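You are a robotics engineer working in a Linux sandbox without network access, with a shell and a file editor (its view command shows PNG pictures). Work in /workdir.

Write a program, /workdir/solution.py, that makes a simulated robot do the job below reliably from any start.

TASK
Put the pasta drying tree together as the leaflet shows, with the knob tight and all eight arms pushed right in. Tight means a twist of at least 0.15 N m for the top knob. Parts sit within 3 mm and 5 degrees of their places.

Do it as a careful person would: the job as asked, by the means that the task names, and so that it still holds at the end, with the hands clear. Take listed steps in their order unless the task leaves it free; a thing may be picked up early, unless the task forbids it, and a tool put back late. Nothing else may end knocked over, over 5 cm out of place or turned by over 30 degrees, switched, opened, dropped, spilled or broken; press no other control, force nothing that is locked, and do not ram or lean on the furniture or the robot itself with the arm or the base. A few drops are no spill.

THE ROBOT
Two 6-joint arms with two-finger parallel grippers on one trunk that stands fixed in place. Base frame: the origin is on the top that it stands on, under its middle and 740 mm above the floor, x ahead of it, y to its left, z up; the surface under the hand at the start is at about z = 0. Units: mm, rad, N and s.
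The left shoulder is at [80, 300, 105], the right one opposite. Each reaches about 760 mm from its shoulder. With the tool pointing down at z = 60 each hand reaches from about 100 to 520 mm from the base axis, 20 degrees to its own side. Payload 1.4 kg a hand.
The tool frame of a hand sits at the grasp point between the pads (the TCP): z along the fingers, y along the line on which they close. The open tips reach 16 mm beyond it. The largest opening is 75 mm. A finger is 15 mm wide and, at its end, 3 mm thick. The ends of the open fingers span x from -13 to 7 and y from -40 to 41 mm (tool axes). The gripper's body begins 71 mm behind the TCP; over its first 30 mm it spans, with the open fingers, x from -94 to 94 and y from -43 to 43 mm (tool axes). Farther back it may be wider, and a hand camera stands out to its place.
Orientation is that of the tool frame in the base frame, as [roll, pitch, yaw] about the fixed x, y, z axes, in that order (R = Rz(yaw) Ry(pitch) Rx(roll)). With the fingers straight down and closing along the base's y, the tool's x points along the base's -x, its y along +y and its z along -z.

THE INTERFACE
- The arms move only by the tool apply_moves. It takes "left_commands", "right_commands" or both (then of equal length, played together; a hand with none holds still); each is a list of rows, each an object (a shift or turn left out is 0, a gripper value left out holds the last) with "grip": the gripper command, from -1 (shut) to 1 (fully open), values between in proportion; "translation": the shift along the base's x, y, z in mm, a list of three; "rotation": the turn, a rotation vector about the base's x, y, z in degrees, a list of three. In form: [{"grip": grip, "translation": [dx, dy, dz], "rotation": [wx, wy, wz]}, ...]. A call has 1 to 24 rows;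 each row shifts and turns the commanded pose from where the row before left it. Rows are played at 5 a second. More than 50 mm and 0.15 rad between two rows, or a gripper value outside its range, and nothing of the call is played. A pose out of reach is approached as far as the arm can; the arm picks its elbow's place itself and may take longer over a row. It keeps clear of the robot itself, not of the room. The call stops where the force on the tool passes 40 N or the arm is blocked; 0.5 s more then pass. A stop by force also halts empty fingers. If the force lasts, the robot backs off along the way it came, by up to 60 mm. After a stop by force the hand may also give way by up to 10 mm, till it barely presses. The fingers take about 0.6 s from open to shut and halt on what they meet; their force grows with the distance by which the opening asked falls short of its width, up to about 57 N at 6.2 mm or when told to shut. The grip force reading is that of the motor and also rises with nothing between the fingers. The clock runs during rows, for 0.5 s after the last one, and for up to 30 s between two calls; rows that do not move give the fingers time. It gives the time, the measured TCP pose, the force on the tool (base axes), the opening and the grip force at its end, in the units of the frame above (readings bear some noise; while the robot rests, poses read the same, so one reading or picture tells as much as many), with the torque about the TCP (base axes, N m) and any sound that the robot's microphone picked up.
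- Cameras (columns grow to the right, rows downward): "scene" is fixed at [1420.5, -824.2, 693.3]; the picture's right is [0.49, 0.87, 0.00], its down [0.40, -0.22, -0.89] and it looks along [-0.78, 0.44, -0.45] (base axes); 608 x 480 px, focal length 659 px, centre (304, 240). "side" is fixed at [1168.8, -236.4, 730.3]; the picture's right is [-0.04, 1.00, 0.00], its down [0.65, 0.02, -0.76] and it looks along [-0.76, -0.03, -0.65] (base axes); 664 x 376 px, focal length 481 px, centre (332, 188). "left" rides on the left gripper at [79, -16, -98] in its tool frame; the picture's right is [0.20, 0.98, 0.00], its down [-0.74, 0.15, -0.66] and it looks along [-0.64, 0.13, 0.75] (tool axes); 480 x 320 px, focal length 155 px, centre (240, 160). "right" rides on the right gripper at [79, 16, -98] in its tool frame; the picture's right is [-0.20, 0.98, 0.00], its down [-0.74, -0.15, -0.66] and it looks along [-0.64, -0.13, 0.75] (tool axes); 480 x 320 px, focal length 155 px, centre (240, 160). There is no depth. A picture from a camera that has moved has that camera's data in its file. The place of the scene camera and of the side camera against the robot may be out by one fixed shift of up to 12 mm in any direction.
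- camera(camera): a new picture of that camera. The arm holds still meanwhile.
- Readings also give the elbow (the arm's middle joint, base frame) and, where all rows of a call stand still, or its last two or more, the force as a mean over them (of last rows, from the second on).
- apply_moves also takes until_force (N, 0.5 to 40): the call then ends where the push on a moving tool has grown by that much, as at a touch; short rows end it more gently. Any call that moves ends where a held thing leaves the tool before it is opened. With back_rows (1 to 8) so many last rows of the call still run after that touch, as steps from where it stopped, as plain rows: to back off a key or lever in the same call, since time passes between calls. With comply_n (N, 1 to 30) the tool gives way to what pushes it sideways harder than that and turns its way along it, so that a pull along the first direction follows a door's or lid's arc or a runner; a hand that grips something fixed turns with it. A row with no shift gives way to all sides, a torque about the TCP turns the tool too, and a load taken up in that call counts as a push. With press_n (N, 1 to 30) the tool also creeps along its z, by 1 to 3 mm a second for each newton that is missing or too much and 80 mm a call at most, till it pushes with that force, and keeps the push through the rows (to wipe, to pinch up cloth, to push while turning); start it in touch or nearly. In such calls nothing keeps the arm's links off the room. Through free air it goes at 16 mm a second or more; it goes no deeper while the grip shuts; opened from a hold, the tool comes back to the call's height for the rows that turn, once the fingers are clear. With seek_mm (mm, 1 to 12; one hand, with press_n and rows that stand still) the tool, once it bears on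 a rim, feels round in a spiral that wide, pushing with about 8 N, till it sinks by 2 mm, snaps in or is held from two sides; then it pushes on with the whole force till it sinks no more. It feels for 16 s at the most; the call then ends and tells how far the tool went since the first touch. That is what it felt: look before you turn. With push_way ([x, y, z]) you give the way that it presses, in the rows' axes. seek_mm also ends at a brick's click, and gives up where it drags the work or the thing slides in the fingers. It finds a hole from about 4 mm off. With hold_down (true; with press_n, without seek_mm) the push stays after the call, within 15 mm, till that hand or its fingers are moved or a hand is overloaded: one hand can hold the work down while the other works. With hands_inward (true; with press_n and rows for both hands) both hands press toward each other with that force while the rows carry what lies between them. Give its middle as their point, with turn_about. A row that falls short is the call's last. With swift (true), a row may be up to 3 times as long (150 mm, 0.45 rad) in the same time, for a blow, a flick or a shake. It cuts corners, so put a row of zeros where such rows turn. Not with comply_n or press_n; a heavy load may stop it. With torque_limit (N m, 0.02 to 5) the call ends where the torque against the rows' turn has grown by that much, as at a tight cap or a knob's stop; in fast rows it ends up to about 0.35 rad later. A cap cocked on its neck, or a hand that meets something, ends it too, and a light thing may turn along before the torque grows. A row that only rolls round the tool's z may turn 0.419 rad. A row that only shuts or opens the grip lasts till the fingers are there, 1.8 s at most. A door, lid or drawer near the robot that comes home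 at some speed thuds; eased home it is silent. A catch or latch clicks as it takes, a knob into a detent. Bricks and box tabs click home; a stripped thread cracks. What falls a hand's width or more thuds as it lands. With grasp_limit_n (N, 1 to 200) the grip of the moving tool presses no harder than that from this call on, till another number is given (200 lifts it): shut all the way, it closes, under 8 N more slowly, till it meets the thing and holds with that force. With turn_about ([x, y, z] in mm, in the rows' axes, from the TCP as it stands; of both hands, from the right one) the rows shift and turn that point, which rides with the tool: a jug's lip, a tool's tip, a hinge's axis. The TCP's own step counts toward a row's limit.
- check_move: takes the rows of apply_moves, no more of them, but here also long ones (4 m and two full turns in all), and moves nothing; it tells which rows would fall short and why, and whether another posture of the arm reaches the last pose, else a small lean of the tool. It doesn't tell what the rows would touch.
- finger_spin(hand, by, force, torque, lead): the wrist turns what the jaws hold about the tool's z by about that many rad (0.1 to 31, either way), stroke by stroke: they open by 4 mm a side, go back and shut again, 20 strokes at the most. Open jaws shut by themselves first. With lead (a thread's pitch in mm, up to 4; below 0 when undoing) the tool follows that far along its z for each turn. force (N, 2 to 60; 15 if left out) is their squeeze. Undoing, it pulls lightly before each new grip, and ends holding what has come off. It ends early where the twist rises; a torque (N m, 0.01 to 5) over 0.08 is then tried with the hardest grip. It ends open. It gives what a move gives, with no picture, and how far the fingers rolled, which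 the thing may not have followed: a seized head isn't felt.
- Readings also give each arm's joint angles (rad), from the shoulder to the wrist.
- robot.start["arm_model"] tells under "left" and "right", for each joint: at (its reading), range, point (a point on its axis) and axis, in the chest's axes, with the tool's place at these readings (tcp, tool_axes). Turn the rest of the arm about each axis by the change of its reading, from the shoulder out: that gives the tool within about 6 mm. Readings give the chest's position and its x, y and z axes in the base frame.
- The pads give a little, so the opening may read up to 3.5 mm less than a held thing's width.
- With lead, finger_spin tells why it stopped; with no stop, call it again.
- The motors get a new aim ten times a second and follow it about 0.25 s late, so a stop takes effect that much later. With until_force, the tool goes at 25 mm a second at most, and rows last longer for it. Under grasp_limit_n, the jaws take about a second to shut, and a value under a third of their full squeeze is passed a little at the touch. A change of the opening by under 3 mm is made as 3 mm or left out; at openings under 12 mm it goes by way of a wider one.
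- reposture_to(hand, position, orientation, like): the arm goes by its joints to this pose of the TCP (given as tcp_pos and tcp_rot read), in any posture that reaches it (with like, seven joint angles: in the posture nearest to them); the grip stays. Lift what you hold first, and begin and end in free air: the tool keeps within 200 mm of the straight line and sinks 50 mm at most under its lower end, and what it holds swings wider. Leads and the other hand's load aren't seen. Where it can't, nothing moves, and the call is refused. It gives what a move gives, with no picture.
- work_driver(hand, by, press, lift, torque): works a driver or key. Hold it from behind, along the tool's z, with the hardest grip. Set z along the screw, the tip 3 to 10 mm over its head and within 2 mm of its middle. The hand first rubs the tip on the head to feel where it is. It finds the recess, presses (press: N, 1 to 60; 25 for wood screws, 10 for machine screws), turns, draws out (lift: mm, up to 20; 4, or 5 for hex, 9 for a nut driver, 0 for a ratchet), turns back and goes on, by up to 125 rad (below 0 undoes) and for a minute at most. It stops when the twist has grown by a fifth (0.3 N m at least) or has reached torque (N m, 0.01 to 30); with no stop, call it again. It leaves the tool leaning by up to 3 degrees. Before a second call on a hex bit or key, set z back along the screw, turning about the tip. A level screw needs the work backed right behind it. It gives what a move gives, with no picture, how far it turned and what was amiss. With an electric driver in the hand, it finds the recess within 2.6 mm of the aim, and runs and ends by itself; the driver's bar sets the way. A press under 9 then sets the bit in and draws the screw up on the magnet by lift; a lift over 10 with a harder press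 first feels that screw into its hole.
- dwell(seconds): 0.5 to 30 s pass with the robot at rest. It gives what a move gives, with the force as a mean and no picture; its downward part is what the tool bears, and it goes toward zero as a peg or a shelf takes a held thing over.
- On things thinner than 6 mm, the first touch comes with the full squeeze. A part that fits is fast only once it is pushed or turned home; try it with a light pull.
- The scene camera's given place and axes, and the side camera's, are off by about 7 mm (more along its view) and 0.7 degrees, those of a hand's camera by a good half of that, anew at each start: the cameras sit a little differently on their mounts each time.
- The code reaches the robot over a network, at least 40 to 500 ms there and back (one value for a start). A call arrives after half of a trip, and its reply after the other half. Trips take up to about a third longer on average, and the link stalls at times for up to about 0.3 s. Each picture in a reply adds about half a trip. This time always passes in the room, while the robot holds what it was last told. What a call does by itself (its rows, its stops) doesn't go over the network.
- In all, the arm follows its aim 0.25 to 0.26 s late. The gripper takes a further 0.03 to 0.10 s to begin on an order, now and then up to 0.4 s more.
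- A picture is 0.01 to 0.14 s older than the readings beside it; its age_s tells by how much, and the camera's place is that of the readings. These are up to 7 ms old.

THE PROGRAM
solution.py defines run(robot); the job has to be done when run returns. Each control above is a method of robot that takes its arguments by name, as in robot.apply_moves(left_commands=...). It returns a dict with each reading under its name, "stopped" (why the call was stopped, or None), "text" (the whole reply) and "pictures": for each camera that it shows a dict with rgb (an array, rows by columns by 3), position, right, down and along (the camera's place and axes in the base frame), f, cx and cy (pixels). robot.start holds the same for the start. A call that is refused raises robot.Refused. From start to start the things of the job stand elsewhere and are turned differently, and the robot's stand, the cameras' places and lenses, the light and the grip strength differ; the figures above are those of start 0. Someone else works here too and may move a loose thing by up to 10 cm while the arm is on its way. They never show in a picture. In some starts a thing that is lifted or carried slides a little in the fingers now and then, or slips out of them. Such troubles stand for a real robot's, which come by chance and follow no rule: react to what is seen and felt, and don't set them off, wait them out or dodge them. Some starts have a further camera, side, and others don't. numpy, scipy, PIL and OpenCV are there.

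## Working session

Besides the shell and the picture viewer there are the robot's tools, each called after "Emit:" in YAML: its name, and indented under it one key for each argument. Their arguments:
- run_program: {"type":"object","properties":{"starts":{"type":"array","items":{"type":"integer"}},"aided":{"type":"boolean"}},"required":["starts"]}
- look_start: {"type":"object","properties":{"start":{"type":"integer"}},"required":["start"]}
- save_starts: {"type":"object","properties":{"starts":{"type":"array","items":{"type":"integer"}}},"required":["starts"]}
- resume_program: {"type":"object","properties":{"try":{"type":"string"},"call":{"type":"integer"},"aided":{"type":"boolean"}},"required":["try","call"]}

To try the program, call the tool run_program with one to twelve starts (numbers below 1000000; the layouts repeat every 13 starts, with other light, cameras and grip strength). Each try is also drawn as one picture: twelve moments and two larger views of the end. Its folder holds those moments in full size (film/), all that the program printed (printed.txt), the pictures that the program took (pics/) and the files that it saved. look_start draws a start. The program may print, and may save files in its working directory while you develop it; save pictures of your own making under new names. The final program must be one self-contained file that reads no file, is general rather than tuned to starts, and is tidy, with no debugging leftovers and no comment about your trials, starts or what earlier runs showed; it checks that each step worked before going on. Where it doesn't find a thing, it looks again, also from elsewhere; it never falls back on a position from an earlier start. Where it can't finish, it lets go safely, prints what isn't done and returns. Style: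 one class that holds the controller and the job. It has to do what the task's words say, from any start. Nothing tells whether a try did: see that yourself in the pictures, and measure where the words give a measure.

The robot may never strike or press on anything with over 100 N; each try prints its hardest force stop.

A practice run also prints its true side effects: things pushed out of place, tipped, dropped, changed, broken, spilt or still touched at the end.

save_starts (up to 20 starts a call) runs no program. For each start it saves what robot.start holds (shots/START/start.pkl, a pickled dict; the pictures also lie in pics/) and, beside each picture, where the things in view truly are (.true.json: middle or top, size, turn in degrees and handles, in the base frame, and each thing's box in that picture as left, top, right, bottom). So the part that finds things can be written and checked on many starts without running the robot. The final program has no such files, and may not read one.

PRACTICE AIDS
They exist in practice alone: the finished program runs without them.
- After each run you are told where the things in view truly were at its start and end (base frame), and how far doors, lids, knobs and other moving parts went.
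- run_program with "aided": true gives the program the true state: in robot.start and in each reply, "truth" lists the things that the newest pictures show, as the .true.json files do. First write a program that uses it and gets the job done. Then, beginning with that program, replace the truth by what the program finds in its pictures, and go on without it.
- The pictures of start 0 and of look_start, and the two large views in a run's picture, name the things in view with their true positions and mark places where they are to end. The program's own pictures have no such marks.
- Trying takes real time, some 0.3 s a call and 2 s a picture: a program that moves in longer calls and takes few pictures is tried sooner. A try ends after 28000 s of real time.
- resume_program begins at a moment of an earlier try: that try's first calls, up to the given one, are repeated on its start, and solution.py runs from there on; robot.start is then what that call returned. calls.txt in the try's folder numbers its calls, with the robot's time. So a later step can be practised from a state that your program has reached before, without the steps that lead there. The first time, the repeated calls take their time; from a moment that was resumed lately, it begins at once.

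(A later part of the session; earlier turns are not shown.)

Emit:
run_program:
  starts: [0,1,2,3,4,5,6,7,8,9,10,11]
  aided: true

```text
start 0: the program ran to its end; ended at 1519 s after 525 calls; force stops 0; side effects: none; picture: runs/040_start0/film.png
truly, at the start (base frame, mm): lower cross foot middle [310.0, -325.0, 15.0], turned 78.0 degrees; upper cross foot middle [256.0, -39.0, 15.0], turned -86.0 degrees; pasta tree post middle [519.0, -335.0, 14.0], turned 142.0 degrees; pale hub middle [407.0, -185.0, 13.0], turned -136.0 degrees; drying arm middle [671.0, -428.0, 18.0], turned 138.0 degrees; drying arm middle [647.0, -406.0, 18.0], turned 138.0 degrees; drying arm middle [624.0, -384.0, 18.0], turned 138.0 degrees; drying arm middle [600.0, -363.0, 18.0], turned 138.0 degrees; dark hub middle [547.0, -530.0, 13.0], turned -1.0 degrees; drying arm middle [153.0, 82.0, 18.0], turned 144.0 degrees; drying arm middle [128.0, 101.0, 18.0], turned 144.0 degrees; drying arm middle [102.0, 120.0, 18.0], turned 144.0 degrees; drying arm middle [76.0, 139.0, 18.0], turned 144.0 degrees; spacer collar middle [185.0, -179.0, 15.0], turned -51.0 degrees; top knob middle [19.0, 167.0, 18.0], turned -118.0 degrees; leaflet middle [426.0, -649.0, 133.0], turned 134.0 degrees
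truly, at the end (base frame, mm): lower cross foot middle [310.0, -325.0, 15.0], turned 78.0 degrees; upper cross foot middle [249.0, -60.0, 15.0], turned -179.0 degrees; pasta tree post middle [519.0, -335.0, 14.0], turned 142.0 degrees; pale hub middle [448.0, -101.0, 29.0], turned 37.0 degrees; drying arm middle [557.0, -513.0, 32.0], turned 98.0 degrees; drying arm middle [647.0, -406.0, 18.0], turned 138.0 degrees; drying arm middle [624.0, -384.0, 18.0], turned 138.0 degrees; drying arm middle [600.0, -363.0, 18.0], turned 138.0 degrees; dark hub middle [547.0, -530.0, 13.0], turned -1.0 degrees; drying arm middle [153.0, 82.0, 18.0], turned 144.0 degrees; drying arm middle [128.0, 101.0, 18.0], turned 144.0 degrees; drying arm middle [102.0, 120.0, 18.0], turned 144.0 degrees; drying arm middle [76.0, 139.0, 18.0], turned 144.0 degrees; spacer collar middle [185.0, -179.0, 15.0], turned -51.0 degrees; top knob middle [19.0, 167.0, 18.0], turned -118.0 degrees; leaflet middle [426.0, -649.0, 133.0], turned 134.0 degrees

start 1: the program ran to its end; ended at 1956 s after 619 calls; force stops 0; side effects: none; picture: runs/040_start1/film.png
truly, at the start (base frame, mm): lower cross foot middle [453.0, -194.0, 15.0], turned -29.0 degrees; upper cross foot middle [218.0, 49.0, 15.0], turned -135.0 degrees; pasta tree post middle [546.0, -340.0, 14.0], turned 134.0 degrees; pale hub middle [341.0, -339.0, 13.0], turned -82.0 degrees; drying arm middle [675.0, -442.0, 18.0], turned 168.0 degrees; drying arm middle [644.0, -435.0, 18.0], turned 168.0 degrees; drying arm middle [613.0, -429.0, 18.0], turned 168.0 degrees; drying arm middle [581.0, -422.0, 18.0], turned 168.0 degrees; dark hub middle [563.0, -647.0, 13.0], turned -68.0 degrees;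 drying arm middle [144.0, 76.0, 18.0], turned 137.0 degrees; drying arm middle [121.0, 98.0, 18.0], turned 137.0 degrees; drying arm middle [98.0, 120.0, 18.0], turned 137.0 degrees; drying arm middle [74.0, 142.0, 18.0], turned 137.0 degrees; spacer collar middle [271.0, -99.0, 15.0], turned -134.0 degrees; top knob middle [1.0, 196.0, 18.0], turned 59.0 degrees; dowel rest middle [629.0, -432.0, 8.0], turned -102.0 degrees
truly, at the end (base frame, mm): lower cross foot middle [453.0, -194.0, 15.0], turned -29.0 degrees; upper cross foot middle [218.0, 48.0, 15.0], turned -135.0 degrees; pasta tree post middle [546.0, -340.0, 14.0], turned 134.0 degrees; pale hub middle [367.0, -344.0, 29.0], turned 8.0 degrees; drying arm middle [678.0, -442.0, 18.0], turned 168.0 degrees; drying arm middle [212.0, 85.0, 35.0], turned -126.0 degrees; drying arm middle [616.0, -429.0, 18.0], turned 168.0 degrees; drying arm middle [584.0, -423.0, 18.0], turned 168.0 degrees; dark hub middle [563.0, -647.0, 13.0], turned -68.0 degrees; drying arm middle [144.0, 76.0, 18.0], turned 137.0 degrees; drying arm middle [121.0, 98.0, 18.0], turned 137.0 degrees; drying arm middle [98.0, 120.0, 18.0], turned 137.0 degrees; drying arm middle [74.0, 142.0, 18.0], turned 137.0 degrees; spacer collar middle [253.0, -96.0, 15.0], turned -114.0 degrees; top knob middle [265.0, -180.0, 17.0], turned -130.0 degrees; leaflet middle [373.0, -714.0, 133.0], turned 144.0 degrees

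start 2: the program did not end by itself; ended at 882 s after 310 calls; force stops 0; side effects: none; picture: runs/040_start2/film.png
truly, at the start (base frame, mm): lower cross foot middle [414.0, -303.0, 15.0], turned -148.0 degrees; upper cross foot middle [302.0, -120.0, 15.0], turned -38.0 degrees; pasta tree post middle [482.0, -373.0, 14.0], turned 130.0 degrees; pale hub middle [473.0, -527.0, 13.0], turned -131.0 degrees; drying arm middle [693.0, -433.0, 18.0], turned 148.0 degrees; drying arm middle [666.0, -416.0, 18.0], turned 148.0 degrees; drying arm middle [638.0, -399.0, 18.0], turned 148.0 degrees; drying arm middle [611.0, -382.0, 18.0], turned 148.0 degrees; dark hub middle [554.0, -598.0, 13.0], turned 165.0 degrees; drying arm middle [212.0, 57.0, 18.0], turned 149.0 degrees; drying arm middle [185.0, 74.0, 18.0], turned 149.0 degrees; drying arm middle [157.0, 90.0, 18.0], turned 149.0 degrees; drying arm middle [130.0, 107.0, 18.0], turned 149.0 degrees; spacer collar middle [144.0, -168.0, 15.0], turned 134.0 degrees; top knob middle [23.0, 139.0, 18.0], turned -42.0 degrees; dowel rest middle [653.0, -408.0, 8.0], turned -122.0 degrees
truly, at the end (base frame, mm): lower cross foot middle [414.0, -303.0, 15.0], turned -148.0 degrees; upper cross foot middle [341.0, -225.0, 15.0], turned 37.0 degrees; pasta tree post middle [482.0, -370.0, 14.0], turned 128.0 degrees; pale hub middle [473.0, -526.0, 13.0], turned -131.0 degrees; drying arm middle [696.0, -435.0, 18.0], turned 148.0 degrees; drying arm middle [669.0, -418.0, 18.0], turned 148.0 degrees; drying arm middle [637.0, -315.0, 6.0], turned -45.0 degrees; drying arm middle [619.0, -387.0, 21.0], turned 129.0 degrees; dark hub middle [554.0, -598.0, 13.0], turned 165.0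 degrees; drying arm middle [212.0, 57.0, 18.0], turned 149.0 degrees; drying arm middle [185.0, 74.0, 18.0], turned 149.0 degrees; drying arm middle [157.0, 90.0, 18.0], turned 149.0 degrees; drying arm middle [130.0, 107.0, 18.0], turned 149.0 degrees; spacer collar middle [144.0, -168.0, 15.0], turned 134.0 degrees; top knob middle [23.0, 139.0, 18.0], turned -42.0 degrees; dowel rest middle [656.0, -409.0, 8.0], turned -122.0 degrees

start 3: the simulator could not run this start; take another

start 4: the simulator could not run this start; take another

start 5: the program ran to its end; ended at 1881 s after 604 calls; force stops 0; side effects: tree knob on the floor; picture: runs/040_start5/film.png
truly, at the start (base frame, mm): lower cross foot middle [159.0, -134.0, 15.0], turned 69.0 degrees; upper cross foot middle [387.0, -218.0, 15.0], turned 129.0 degrees; pasta tree post middle [480.0, -370.0, 14.0], turned 138.0 degrees; pale hub middle [291.0, -331.0, 13.0], turned 162.0 degrees; drying arm middle [711.0, -409.0, 18.0], turned 155.0 degrees; drying arm middle [682.0, -396.0, 18.0], turned 155.0 degrees; drying arm middle [653.0, -382.0, 18.0], turned 155.0 degrees; drying arm middle [624.0, -369.0, 18.0], turned 155.0 degrees; dark hub middle [527.0, -455.0, 13.0], turned 129.0 degrees; drying arm middle [187.0, 98.0, 18.0], turned 160.0 degrees; drying arm middle [156.0, 109.0, 18.0], turned 160.0 degrees; drying arm middle [126.0, 120.0, 18.0], turned 160.0 degrees; drying arm middle [96.0, 131.0, 18.0], turned 160.0 degrees; spacer collar middle [259.0, -200.0, 15.0], turned -31.0 degrees; top knob middle [-44.0, 142.0, 18.0], turned 1.0 degrees; leaflet middle [283.0, -582.0, 133.0], turned 136.0 degrees
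truly, at the end (base frame, mm): lower cross foot middle [159.0, -134.0, 15.0], turned 69.0 degrees; upper cross foot middle [414.0, -298.0, 15.0], turned 141.0 degrees; pasta tree post middle [404.0, -111.0, 14.0], turned -139.0 degrees; pale hub middle [291.0, -331.0, 13.0], turned 162.0 degrees; drying arm middle [712.0, -410.0, 18.0], turned 155.0 degrees; drying arm middle [275.0, -172.0, 6.0], turned 105.0 degrees; drying arm middle [654.0, -383.0, 18.0], turned 155.0 degrees; drying arm middle [626.0, -369.0, 18.0], turned 154.0 degrees; dark hub middle [527.0, -455.0, 13.0], turned 129.0 degrees; drying arm middle [187.0, 98.0, 18.0], turned 160.0 degrees; drying arm middle [156.0, 109.0, 18.0], turned 160.0 degrees; drying arm middle [126.0, 120.0, 18.0], turned 160.0 degrees; drying arm middle [96.0, 131.0, 18.0], turned 160.0 degrees; spacer collar middle [336.0, 92.0, 17.0], turned 97.0 degrees; leaflet middle [283.0, -582.0, 133.0], turned 136.0 degrees

start 6: the program did not end by itself; ended at 1249 s after 389 calls; force stops 0; side effects: none; picture: runs/040_start6/film.png
truly, at the start (base frame, mm): lower cross foot middle [330.0, -207.0, 15.0], turned 65.0 degrees; upper cross foot middle [175.0, -54.0, 15.0], turned 46.0 degrees; pasta tree post middle [540.0, -335.0, 14.0], turned 132.0 degrees; pale hub middle [426.0, -310.0, 13.0], turned 37.0 degrees; drying arm middle [698.0, -412.0, 18.0], turned 122.0 degrees; drying arm middle [681.0, -385.0, 18.0], turned 122.0 degrees; drying arm middle [664.0, -358.0, 18.0], turned 122.0 degrees; drying arm middle [647.0, -331.0, 18.0], turned 122.0 degrees; dark hub middle [476.0, -547.0, 13.0], turned 38.0 degrees; drying arm middle [178.0, 42.0, 18.0], turned 129.0 degrees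; drying arm middle [158.0, 66.0, 18.0], turned 129.0 degrees; drying arm middle [138.0, 91.0, 18.0], turned 129.0 degrees; drying arm middle [117.0, 116.0, 18.0], turned 129.0 degrees; spacer collar middle [38.0, 131.0, 15.0], turned 86.0 degrees; top knob middle [-146.0, 61.0, 18.0], turned -102.0 degrees; dowel rest middle [673.0, -372.0, 8.0], turned -148.0 degrees
truly, at the end (base frame, mm): lower cross foot middle [330.0, -207.0, 15.0], turned 65.0 degrees; upper cross foot middle [175.0, -54.0, 15.0], turned 46.0 degrees; pasta tree post middle [540.0, -335.0, 14.0], turned 132.0 degrees; pale hub middle [195.0, 118.0, 37.0], turned 86.0 degrees; drying arm middle [698.0, -413.0, 18.0], turned 122.0 degrees; drying arm middle [681.0, -386.0, 18.0], turned 122.0 degrees; drying arm middle [665.0, -358.0, 18.0], turned 122.0 degrees; drying arm middle [540.0, -584.0, 6.0], turned 22.0 degrees; dark hub middle [476.0, -547.0, 13.0], turned 38.0 degrees; drying arm middle [177.0, 42.0, 18.0], turned 129.0 degrees; drying arm middle [158.0, 65.0, 18.0], turned 129.0 degrees; drying arm middle [138.0, 90.0, 18.0], turned 129.0 degrees; drying arm middle [117.0, 116.0, 18.0], turned 130.0 degrees; spacer collar middle [38.0, 131.0, 15.0], turned 86.0 degrees; top knob middle [-146.0, 61.0, 18.0], turned -102.0 degrees; dowel rest middle [673.0, -373.0, 8.0], turned -148.0 degrees

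start 7: the program did not end by itself; ended at 174 s after 81 calls; force stops 0; side effects: none; picture: runs/040_start7/film.png
truly, at the start (base frame, mm): lower cross foot middle [275.0, -326.0, 15.0], turned 51.0 degrees; upper cross foot middle [322.0, -97.0, 15.0], turned -121.0 degrees; pasta tree post middle [437.0, -324.0, 14.0], turned 147.0 degrees; pale hub middle [586.0, -190.0, 13.0], turned 31.0 degrees; drying arm middle [642.0, -375.0, 18.0], turned 146.0 degrees; drying arm middle [616.0, -358.0, 18.0], turned 146.0 degrees; drying arm middle [589.0, -340.0, 18.0], turned 146.0 degrees; drying arm middle [562.0, -322.0, 18.0], turned 146.0 degrees; dark hub middle [690.0, -505.0, 13.0], turned -110.0 degrees; drying arm middle [240.0, 6.0, 18.0], turned 123.0 degrees; drying arm middle [222.0, 33.0, 18.0], turned 123.0 degrees; drying arm middle [205.0, 60.0, 18.0], turned 123.0 degrees; drying arm middle [188.0, 87.0, 18.0], turned 123.0 degrees; spacer collar middle [47.0, -74.0, 15.0], turned 118.0 degrees; top knob middle [120.0, 169.0, 18.0], turned -82.0 degrees; dowel rest middle [603.0, -349.0, 8.0], turned -124.0 degrees
truly, at the end (base frame, mm): lower cross foot middle [275.0, -326.0, 15.0], turned 51.0 degrees; upper cross foot middle [322.0, -97.0, 15.0], turned -121.0 degrees; pasta tree post middle [437.0, -324.0, 14.0], turned 147.0 degrees; pale hub middle [586.0, -191.0, 13.0], turned 31.0 degrees; drying arm middle [642.0, -375.0, 18.0], turned 146.0 degrees; drying arm middle [616.0, -358.0, 18.0], turned 146.0 degrees; drying arm middle [589.0, -340.0, 18.0], turned 146.0 degrees; drying arm middle [562.0, -322.0, 18.0], turned 146.0 degrees; dark hub middle [690.0, -505.0, 13.0], turned -110.0 degrees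; drying arm middle [240.0, 6.0, 18.0], turned 123.0 degrees; drying arm middle [222.0, 33.0, 18.0], turned 123.0 degrees; drying arm middle [205.0, 60.0, 18.0], turned 123.0 degrees; drying arm middle [598.0, -249.0, 6.0], turned 124.0 degrees; spacer collar middle [47.0, -74.0, 15.0], turned 118.0 degrees; top knob middle [120.0, 169.0, 18.0], turned -82.0 degrees; dowel rest middle [603.0, -349.0, 8.0], turned -124.0 degrees

start 8: the program ran to its end; ended at 2409 s after 795 calls; force stops 0; side effects: none; picture: runs/040_start8/film.png
truly, at the start (base frame, mm): lower cross foot middle [248.0, -430.0, 15.0], turned -5.0 degrees; upper cross foot middle [268.0, -98.0, 15.0], turned -128.0 degrees; pasta tree post middle [239.0, -550.0, 14.0], turned 90.0 degrees; pale hub middle [195.0, -791.0, 13.0], turned -20.0 degrees; drying arm middle [310.0, -722.0, 18.0], turned 84.0 degrees; drying arm middle [313.0, -691.0, 18.0], turned 84.0 degrees; drying arm middle [316.0, -659.0, 18.0], turned 84.0 degrees; drying arm middle [320.0, -627.0, 18.0], turned 84.0 degrees; dark hub middle [85.0, -714.0, 13.0], turned -92.0 degrees; drying arm middle [293.0, 43.0, 18.0], turned 93.0 degrees; drying arm middle [292.0, 75.0, 18.0], turned 93.0 degrees; drying arm middle [290.0, 107.0, 18.0], turned 93.0 degrees; drying arm middle [289.0, 139.0, 18.0], turned 93.0 degrees; spacer collar middle [210.0, -280.0, 15.0], turned -161.0 degrees; top knob middle [91.0, 145.0, 18.0], turned -81.0 degrees; dowel rest middle [291.0, 90.0, 8.0], turned -177.0 degrees
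truly, at the end (base frame, mm): lower cross foot middle [298.0, -483.0, 15.0], turned -5.0 degrees; upper cross foot middle [137.0, -779.0, 20.0], turned 97.0 degrees; pasta tree post middle [239.0, -550.0, 14.0], turned 90.0 degrees; pale hub middle [195.0, -791.0, 13.0], turned -21.0 degrees; drying arm middle [310.0, -722.0, 18.0], turned 84.0 degrees; drying arm middle [313.0, -691.0, 18.0], turned 84.0 degrees; drying arm middle [316.0, -659.0, 18.0], turned 84.0 degrees; drying arm middle [320.0, -627.0, 18.0], turned 84.0 degrees; dark hub middle [237.0, -490.0, 40.0], turned -75.0 degrees; drying arm middle [293.0, 43.0, 18.0], turned 93.0 degrees; drying arm middle [292.0, 75.0, 18.0], turned 93.0 degrees; drying arm middle [290.0, 107.0, 18.0], turned 93.0 degrees; drying arm middle [289.0, 139.0, 18.0], turned 93.0 degrees; spacer collar middle [210.0, -280.0, 15.0], turned -161.0 degrees; top knob middle [91.0, 145.0, 18.0], turned -81.0 degrees; dowel rest middle [315.0, -676.0, 8.0], turned 174.0 degrees

start 9: the program ran to its end; ended at 1638 s after 402 calls; force stops 0; side effects: none; picture: runs/040_start9/film.png
truly, at the start (base frame, mm): lower cross foot middle [276.0, -209.0, 15.0], turned 128.0 degrees; upper cross foot middle [223.0, -43.0, 15.0], turned -177.0 degrees; pasta tree post middle [249.0, -535.0, 14.0], turned 93.0 degrees; pale hub middle [57.0, -655.0, 13.0], turned 137.0 degrees; drying arm middle [273.0, -705.0, 18.0], turned 106.0 degrees; drying arm middle [264.0, -674.0, 18.0], turned 106.0 degrees; drying arm middle [255.0, -643.0, 18.0], turned 106.0 degrees; drying arm middle [246.0, -613.0, 18.0], turned 106.0 degrees; dark hub middle [206.0, -441.0, 13.0], turned -51.0 degrees; drying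 arm middle [285.0, 33.0, 18.0], turned 71.0 degrees; drying arm middle [295.0, 64.0, 18.0], turned 71.0 degrees; drying arm middle [306.0, 94.0, 18.0], turned 71.0 degrees; drying arm middle [316.0, 124.0, 18.0], turned 71.0 degrees; spacer collar middle [75.0, 51.0, 15.0], turned 22.0 degrees; top knob middle [124.0, 190.0, 18.0], turned 4.0 degrees; dowel rest middle [300.0, 78.0, 8.0], turned 161.0 degrees
truly, at the end (base frame, mm): lower cross foot middle [276.0, -209.0, 15.0], turned 128.0 degrees; upper cross foot middle [223.0, -43.0, 15.0], turned -177.0 degrees; pasta tree post middle [249.0, -535.0, 14.0], turned 92.0 degrees; pale hub middle [370.0, -107.0, 29.0], turned -163.0 degrees; drying arm middle [272.0, -704.0, 18.0], turned 106.0 degrees; drying arm middle [263.0, -673.0, 18.0], turned 106.0 degrees; drying arm middle [262.0, -364.0, 6.0], turned -150.0 degrees; drying arm middle [246.0, -611.0, 18.0], turned 106.0 degrees; dark hub middle [206.0, -441.0, 13.0], turned -51.0 degrees; drying arm middle [284.0, 33.0, 18.0], turned 70.0 degrees; drying arm middle [295.0, 64.0, 18.0], turned 71.0 degrees; drying arm middle [306.0, 94.0, 18.0], turned 71.0 degrees; drying arm middle [316.0, 124.0, 18.0], turned 71.0 degrees; spacer collar middle [159.0, -7.0, 18.0], turned -95.0 degrees; top knob middle [124.0, 190.0, 18.0], turned 4.0 degrees

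start 10: the simulator could not run this start; take another

start 11: the simulator could not run this start; take another
```

```bash
cd /workdir && ls runs | tail -14; for s in 2 6 7 3 4; do echo == $s; tail -n 3 runs/040_start$s/printed.txt; tail -n 3 runs/040_start$s/log.txt | cut -c1-200; done; dmesg 2>/dev/null | tail -5; cat /sys/fs/cgroup/memory.events /sys/fs/cgroup/memory.peak /sys/fs/cgroup/memory.max 2>/dev/null; free -m; df -h /workdir | tail -1
```

```text
039_start36
039_start37
040_start0
040_start1
040_start10
040_start11
040_start2
040_start3
040_start4
040_start5
040_start6
040_start7
040_start8
040_start9
== 2
[293 #140 t=770] SEARCH dowel [ 687.04 -274.79   15.  ] True
[293 #140 t=770] FETCH dowel direct inf left detour inf (inf, 'left', array([ 209.76, -145.08,    6.  ]))
[302 #144 t=835] FETCH dowel direct inf left detour inf (inf, 'left', array([ 563.85, -181.43,    6.  ]))
== 6
[371 #163 t=1143] LOCATED dowel [ 544.12 -588.96    6.07] [0.   1.   0.01] ([540.0, -584.0, 6.0], 22.0, 90)
[371 #163 t=1143] FETCH dowel direct 46.0 right detour 63.0 (46.0, 'right', array([ 263.63, -178.83,    6.  ]))
[379 #167 t=1190] FETCH dowel direct 45.6 right detour 62.6 (45.6, 'right', array([ 234.9 , -190.05,    6.  ]))
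== 7
[68 #30 t=136] SEARCH dowel [ 568.32 -281.37   15.  ] False
[79 #35 t=166] TRACE dowel False 4 (array([ 625.44, -242.67,    5.52]), array([ 0.03,  1.  , -0.  ]))
[81 #36 t=173] LOCATED dowel [ 626.09 -244.43   -0.02] [ 0.02  1.   -0.08] ([598.0, -249.0, 6.0], 124.0, 90)
== 3
[61 #27 t=117]    event right nudged dowel (0.31, 273) (0.85, 272) [  6.43   0.06 -20.6    0.02  -4.18  -0.  ]
[67 #30 t=130] TRACE dowel True 4 False
[67 #30 t=130] LOCATED dowel [ 490.29 -474.22    6.17] [-0.  1. -0.] ([493.0, -475.0, 18.0], 48.0, 82)
== 4
[43 #17 t=99] LEAVE knob over rack [314.93 120.77  86.83]
[45 #17 t=103] OK lean knob 1
[56 #25 t=115] SEARCH knob [314.46 120.96   0.  ] False
               total        used        free      shared  buff/cache   available
Mem:            3984         374        3422          13         426        3610
Swap:              0           0           0
/dev/vda        252G  7.2G   75G   9% /
```

```bash
cd /workdir && for s in 0 1 2 5 6 7 8 9; do echo == $s; grep -E "LEAVE|TRACE|LOCATED|FAILURE|OK again|Traceback|Error" runs/040_start$s/log.txt | sed 's/np.float64//g; s/array//g; s/  */ /g' | cut -c1-170; done
```

```text
== 0
[44 #17 t=91] LEAVE upper foot over pale hub [ 411.31 -204.52 81.44]
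[67 #30 t=129] TRACE upper foot False 4 False
[77 #35 t=159] TRACE upper foot False 4 False
[87 #40 t=185] TRACE upper foot False 4 False
[112 #51 t=255] FAILURE again upper foot the upper foot isn't to be found
[134 #64 t=298] TRACE upper foot False 4 (([ 414.29, -196.87, 40.98]), ([-0.03, -0. , 1. ]))
[137 #65 t=315] LOCATED upper foot [ 409.82 -198.37 41.37] [-0. -0.01 1. ] ([401.0, -198.0, 41.0], -170.0, 0)
[153 #70 t=347] OK again upper foot 2
[164 #73 t=373] LEAVE dowel over dark hub [ 562.94 -515.37 53.89]
[190 #86 t=424] TRACE dowel False 4 False
[201 #91 t=452] TRACE dowel False 4 False
[212 #96 t=484] TRACE dowel False 4 False
[239 #108 t=567] FAILURE again dowel the dowel isn't to be found
[261 #121 t=611] TRACE dowel False 4 False
[273 #126 t=657] TRACE dowel False 4 False
[283 #131 t=690] TRACE dowel False 4 False
[311 #143 t=767] FAILURE again dowel the dowel isn't to be found
[337 #156 t=828] TRACE dowel False 4 False
[349 #161 t=880] TRACE dowel False 4 False
[361 #166 t=934] TRACE dowel False 4 False
[391 #179 t=1027] FAILURE again dowel the dowel isn't to be found
[417 #192 t=1082] TRACE dowel False 4 False
[428 #197 t=1121] TRACE dowel False 4 False
[439 #202 t=1181] TRACE dowel False 4 False
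[469 #215 t=1310] FAILURE again dowel the dowel isn't to be found
[481 #218 t=1346] LEAVE pale hub over upper foot [301.31 -74.48 57.42]
[504 #230 t=1407] TRACE pale hub True 4 (([ 301.83, -120.45, 28.98]), ([ 0. , 1. , -0.02]))
[506 #231 t=1442] LOCATED pale hub [ 301.35 -121.18 28.07] [ 0.02 1. -0.03] ([294.0, -121.0, 29.0], -2.0, 90)
[523 #236 t=1512] OK again pale hub 1
== 1
[51 #17 t=136] LEAVE knob over lower foot [ 358.86 -140.03 56.24]
[74 #29 t=187] TRACE knob True 4 False
[74 #29 t=187] LOCATED knob [305.11 -48.94 16.73] [-0. 0.98 0.18] ([301.0, -50.0, 17.0], -132.0, 90)
[89 #34 t=233] OK again knob 1
[125 #50 t=440] FAILURE lean dowel there is no way to grasp the dowel
[166 #70 t=682] FAILURE lean dowel there is no way to grasp the dowel
[178 #73 t=722] LEAVE dowel over upper foot [217.44 90.42 46.25]
[202 #86 t=791] TRACE dowel False 4 False
[232 #99 t=888] FAILURE again dowel the dowel isn't to be found
[254 #112 t=938] TRACE dowel False 4 False
[292 #127 t=1047] FAILURE again dowel the dowel isn't to be found
[313 #140 t=1102] TRACE dowel False 4 (([318.08, 167.23, -1.48]), ([ 0.03, -1. , 0.01]))
[315 #141 t=1124] LOCATED dowel [320.3 163.51 -5.74] [ 0.01 -1. -0.07] ([212.0, 85.0, 35.0], -126.0, 86)
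[381 #172 t=1344] FAILURE again dowel the dowel isn't to be found
[436 #197 t=1479] FAILURE again dowel the dowel isn't to be found
[447 #200 t=1507] LEAVE pale hub over lower foot [ 339.57 -136.21 72.65]
[470 #212 t=1553] TRACE pale hub False 4 False
[510 #229 t=1661] FAILURE again pale hub the pale hub isn't to be found
[531 #241 t=1705] TRACE pale hub False 4 False
[575 #258 t=1834] FAILURE again pale hub the pale hub isn't to be found
[598 #270 t=1884] TRACE pale hub True 4 False
[598 #270 t=1884] LOCATED pale hub [334.06 -25.95 12.93] [-0. 0. 1.] ([332.0, -31.0, 13.0], -50.0, 180)
[616 #275 t=1945] OK again pale hub 3
== 2
[43 #17 t=91] LEAVE upper foot over post [ 468.72 -472.88 72.28]
[66 #30 t=129] TRACE upper foot False 4 False
[76 #35 t=158] TRACE upper foot False 4 False
[87 #40 t=194] TRACE upper foot False 4 False
[123 #56 t=293] FAILURE again upper foot the upper foot isn't to be found
[145 #69 t=339] TRACE upper foot False 4 False
[155 #74 t=368] TRACE upper foot False 4 False
[165 #79 t=401] TRACE upper foot False 4 False
[196 #92 t=485] FAILURE again upper foot the upper foot isn't to be found
[218 #105 t=542] TRACE upper foot False 4 False
[229 #110 t=585] TRACE upper foot False 4 (([ 469.34, -484.09, 20.06]), ([ 0.01, -0.38, 0.92]))
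[231 #111 t=594] LOCATED upper foot [ 470.1 -483.91 18.55] [ 0.02 -0.35 0.94] ([472.0, -482.0, 22.0], 2.0, 24)
[246 #116 t=635] OK again upper foot 3
[256 #119 t=666] LEAVE dowel over post [ 597.92 -278.8 64.96]
[278 #131 t=710] TRACE dowel True 4 (([ 863.64, -553.06, 21.27]), ([-0.97, 0.2 , -0.17]))
[280 #132 t=720] LOCATED dowel [ 863.64 -553.06 21.27] [-0.97 0.2 -0.17] ([696.0, -435.0, 18.0], 148.0, 90)
== 5
[43 #17 t=86] LEAVE post over upper foot [ 360.79 -169.11 60.52]
[65 #29 t=122] TRACE post True 4 False
[65 #29 t=122] LOCATED post [376.18 -91.5 14.03] [-0. 1. 0.] ([386.0, -91.0, 14.0], -36.0, 90)
[82 #34 t=162] OK again post 1
[92 #37 t=186] LEAVE collar over upper foot [ 340.44 -201.21 81.55]
[115 #50 t=224] TRACE collar True 4 (([ 171.57, -245.01, 17.69]), ([0.2 , 0.98, 0.04]))
[117 #51 t=233] LOCATED collar [ 172.01 -244.71 18.3 ] [0.21 0.98 0.01] ([182.0, -242.0, 17.0], -52.0, 90)
[138 #56 t=289] OK again collar 1
[149 #59 t=317] LEAVE upper foot over post [269.14 -83.8 87.03]
[173 #72 t=361] TRACE upper foot False 4 (([271.9 , -84.24, 44.87]), ([-0.01, -0.05, 1. ]))
[175 #73 t=371] LOCATED upper foot [271.85 -84.09 44.62] [-0.02 -0.02 1. ] ([281.0, -81.0, 44.0], -166.0, 1)
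[191 #78 t=406] OK again upper foot 1
[208 #81 t=440] LEAVE knob over upper foot [ 447.19 -310.78 60.19]
[231 #94 t=484] TRACE knob False 4 (([ 406.27, -295.66, 14.94]), ([-0.86, 0.48, -0.16]))
[233 #95 t=496] LOCATED knob [ 405.36 -298.28 14.82] [-0.86 0.48 -0.15] None
[267 #111 t=697] FAILURE again knob there is no way to grasp the knob
[274 #115 t=708] LOCATED knob [ 404.63 -297.41 14.84] [-0.86 0.48 -0.14] None
[307 #131 t=917] FAILURE again knob there is no way to grasp the knob
[314 #135 t=931] LOCATED knob [ 404.07 -297.12 17.19] [-0.86 0.48 -0.19] None
[349 #151 t=1159] FAILURE again knob there is no way to grasp the knob
[404 #176 t=1296] FAILURE again knob the knob isn't to be found
[417 #179 t=1331] LEAVE dowel over upper foot [ 426.13 -275.88 69.48]
[442 #192 t=1385] TRACE dowel False 4 (([ 556.21, -455.22, 114.28]), ([-0.33, -0.93, 0.19]))
[444 #193 t=1394] LOCATED dowel [ 556.21 -455.22 114.28] [-0.33 -0.93 0.19] ([625.0, -369.0, 18.0], 155.0, 90)
[451 #198 t=1421] FAILURE again dowel the dowel isn't where it was
[473 #211 t=1461] TRACE dowel False 4 False
[484 #216 t=1493] TRACE dowel False 4 False
[495 #221 t=1529] TRACE dowel False 4 (([ 555.4 , -121.98, 26.19]), ([-0.77, -0.64, -0.01]))
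[497 #222 t=1540] LOCATED dowel [ 555.4 -121.98 26.19] [-0.77 -0.64 -0.01] ([445.0, -277.0, 31.0], -19.0, 107)
[503 #225 t=1574] FAILURE again dowel the dowel doesn't show
[557 #252 t=1711] FAILURE again dowel the dowel isn't to be found
[575 #263 t=1747] LOCATED dowel [ 608.3 -267.79 5.95] [-0. 1. 0.] ([614.0, -265.0, 6.0], 6.0, 90)
[602 #272 t=1874] OK again dowel 4
== 6
[43 #17 t=92] LEAVE pale hub over rack [194.63 104.15 79.02]
[67 #30 t=136] TRACE pale hub False 4 False
[97 #42 t=220] FAILURE again pale hub the pale hub isn't to be found
[119 #55 t=264] TRACE pale hub False 4 False
[145 #67 t=336] FAILURE again pale hub the pale hub isn't to be found
[167 #80 t=380] TRACE pale hub False 4 False
[197 #92 t=467] FAILURE again pale hub the pale hub isn't to be found
[223 #105 t=520] TRACE pale hub False 4 (([209.48, 103.18, 22.71]), ([-0.02, 1. , 0. ]))
[225 #106 t=533] LOCATED pale hub [209.86 104.05 19.89] [-0.03 1. 0.01] ([192.0, 105.0, 37.0], 84.0, 0)
[240 #112 t=585] FAILURE again pale hub the pale hub isn't where it was
[284 #128 t=798] FAILURE lean knob there is no way to grasp the knob
[336 #148 t=1028] FAILURE lean knob there is no way to grasp the knob
[346 #151 t=1072] LEAVE dowel over dark hub [ 540.17 -591.04 80.26]
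[371 #163 t=1143] TRACE dowel True 4 False
[371 #163 t=1143] LOCATED dowel [ 544.12 -588.96 6.07] [0. 1. 0.01] ([540.0, -584.0, 6.0], 22.0, 90)
== 7
[42 #17 t=89] LEAVE dowel over pale hub [ 575.37 -215.1 55.92]
[68 #30 t=136] TRACE dowel False 4 False
[79 #35 t=166] TRACE dowel False 4 (([ 625.44, -242.67, 5.52]), ([ 0.03, 1. , -0. ]))
[81 #36 t=173] LOCATED dowel [ 626.09 -244.43 -0.02] [ 0.02 1. -0.08] ([598.0, -249.0, 6.0], 124.0, 90)
== 8
[48 #17 t=96] LEAVE upper foot over pale hub [ 158.06 -791.88 89.96]
[73 #30 t=143] TRACE upper foot False 4 False
[85 #35 t=177] TRACE upper foot False 4 False
[98 #40 t=218] TRACE upper foot False 4 False
[139 #58 t=323] FAILURE again upper foot the upper foot isn't to be found
[162 #71 t=375] TRACE upper foot False 4 False
[172 #76 t=405] TRACE upper foot False 4 False
[182 #81 t=429] TRACE upper foot False 4 False
[224 #99 t=543] FAILURE again upper foot the upper foot isn't to be found
[248 #112 t=600] TRACE upper foot False 4 False
[258 #117 t=625] TRACE upper foot False 4 False
[271 #122 t=674] TRACE upper foot False 4 False
[316 #140 t=802] FAILURE again upper foot the upper foot isn't to be found
[340 #153 t=865] TRACE upper foot False 4 False
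[350 #158 t=918] TRACE upper foot False 4 False
[360 #163 t=966] TRACE upper foot False 4 False
[411 #184 t=1116] FAILURE again upper foot the upper foot isn't to be found
[423 #187 t=1151] LEAVE dark hub over lower foot [ 251.38 -486.07 82.48]
[449 #200 t=1222] TRACE dark hub False 4 False
[460 #205 t=1265] TRACE dark hub False 4 False
[470 #210 t=1321] TRACE dark hub False 4 False
[526 #232 t=1552] FAILURE again dark hub the dark hub isn't to be found
[547 #245 t=1602] TRACE dark hub False 4 False
[557 #250 t=1658] TRACE dark hub False 4 False
[567 #255 t=1702] TRACE dark hub False 4 False
[613 #274 t=1851] FAILURE again dark hub the dark hub isn't to be found
[634 #287 t=1901] TRACE dark hub False 4 False
[645 #292 t=1938] TRACE dark hub False 4 False
[655 #297 t=1978] TRACE dark hub False 4 False
[703 #316 t=2141] FAILURE again dark hub the dark hub isn't to be found
[724 #329 t=2181] TRACE dark hub False 4 False
[736 #334 t=2226] TRACE dark hub False 4 False
[746 #339 t=2259] TRACE dark hub False 4 False
[793 #358 t=2398] FAILURE again dark hub the dark hub isn't to be found
== 9
[44 #17 t=94] LEAVE dowel over post [ 307.8 -545.23 80.85]
[70 #30 t=146] TRACE dowel False 4 (([ 336.15, -574.1 , 6.67]), ([-0.86, -0.51, -0.03]))
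[72 #31 t=156] LOCATED dowel [ 340.09 -573.78 1.98] [-0.86 -0.51 -0.06] ([326.0, -572.0, 6.0], -87.0, 90)
[97 #42 t=297] FAILURE again dowel the dowel doesn't show
[104 #46 t=307] LOCATED dowel [ 340.95 -573.95 3.47] [-0.87 -0.5 0. ] ([326.0, -572.0, 6.0], -87.0, 90)
[129 #55 t=425] OK again dowel 2
[139 #58 t=453] LEAVE pale hub over post [ 134.46 -568.88 56.18]
[160 #70 t=491] TRACE pale hub True 4 (([ 131.6 , -586.76, 13.18]), ([ 0.01, -0.02, 1. ]))
[162 #71 t=508] LOCATED pale hub [ 131.59 -586.87 13.2 ] [ 0.01 -0.02 1. ] ([138.0, -583.0, 13.0], -165.0, 0)
[182 #76 t=580] OK again pale hub 1
[190 #81 t=594] FAILURE lean collar the collar doesn't show
[210 #88 t=681] LEAVE collar over upper foot [213.88 -18. 80.66]
[235 #101 t=739] TRACE collar True 4 (([150.78, -8.46, 17.95]), ([-0.89, 0.46, 0.08]))
[237 #102 t=759] LOCATED collar [150.9 -8.5 19.74] [-0.89 0.46 0.06] ([159.0, -7.0, 18.0], -95.0, 90)
[270 #118 t=954] FAILURE again collar there is no way to grasp the collar
[277 #122 t=965] LOCATED collar [151. -8.36 18.71] [-0.89 0.46 0.05] ([159.0, -7.0, 18.0], -95.0, 90)
[313 #138 t=1182] FAILURE again collar there is no way to grasp the collar
[321 #142 t=1195] LOCATED collar [151. -8.37 18.65] [-0.89 0.46 0.04] ([159.0, -7.0, 18.0], -95.0, 90)
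[356 #158 t=1402] FAILURE again collar there is no way to grasp the collar
[363 #162 t=1415] LOCATED collar [150.95 -8.33 18.61] [-0.89 0.46 0.04] ([159.0, -7.0, 18.0], -95.0, 90)
[399 #178 t=1625] FAILURE again collar there is no way to grasp the collar
```

```bash
cd /workdir && ls && wc -l src/*.py && cat mk.sh && free -m && nproc
```

```text
__pycache__
bak
lg
mk.sh
old
pics
py
runs
shots
sm
solution.py
src
st
start0
tmp
tools_ba.py
tools_crop.py
tools_dev.py
tools_fit.py
tools_mont.py
tools_sheet.py
tools_truth.py
   221 src/arms.py
   396 src/control.py
    86 src/dev.py
   140 src/finder.py
   324 src/job.py
   279 src/kin.py
   128 src/knob.py
    48 src/lab.py
   168 src/picture.py
   213 src/room.py
   272 src/shapes.py
   361 src/world.py
    18 src/x1.py
    21 src/x2.py
    36 src/x3.py
    14 src/x4.py
    37 src/x5.py
    53 src/x6.py
  2815 total
#!/bin/bash
# mk.sh dev [checkpoint] | final
cd /workdir/src; ALL="kin.py shapes.py picture.py finder.py world.py room.py control.py job.py knob.py arms.py"
if [ "$1" = final ]; then cat $ALL | grep -v ' #D$' > ../solution.py
else cat $ALL dev.py > ../solution.py; [ -n "$2" ] && echo "RESUME = '/workdir/runs/$2'" >> ../solution.py; fi
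python3 -m py_compile ../solution.py
               total        used        free      shared  buff/cache   available
Mem:            3984         376        3424          13         421        3608
Swap:              0           0           0
2
```

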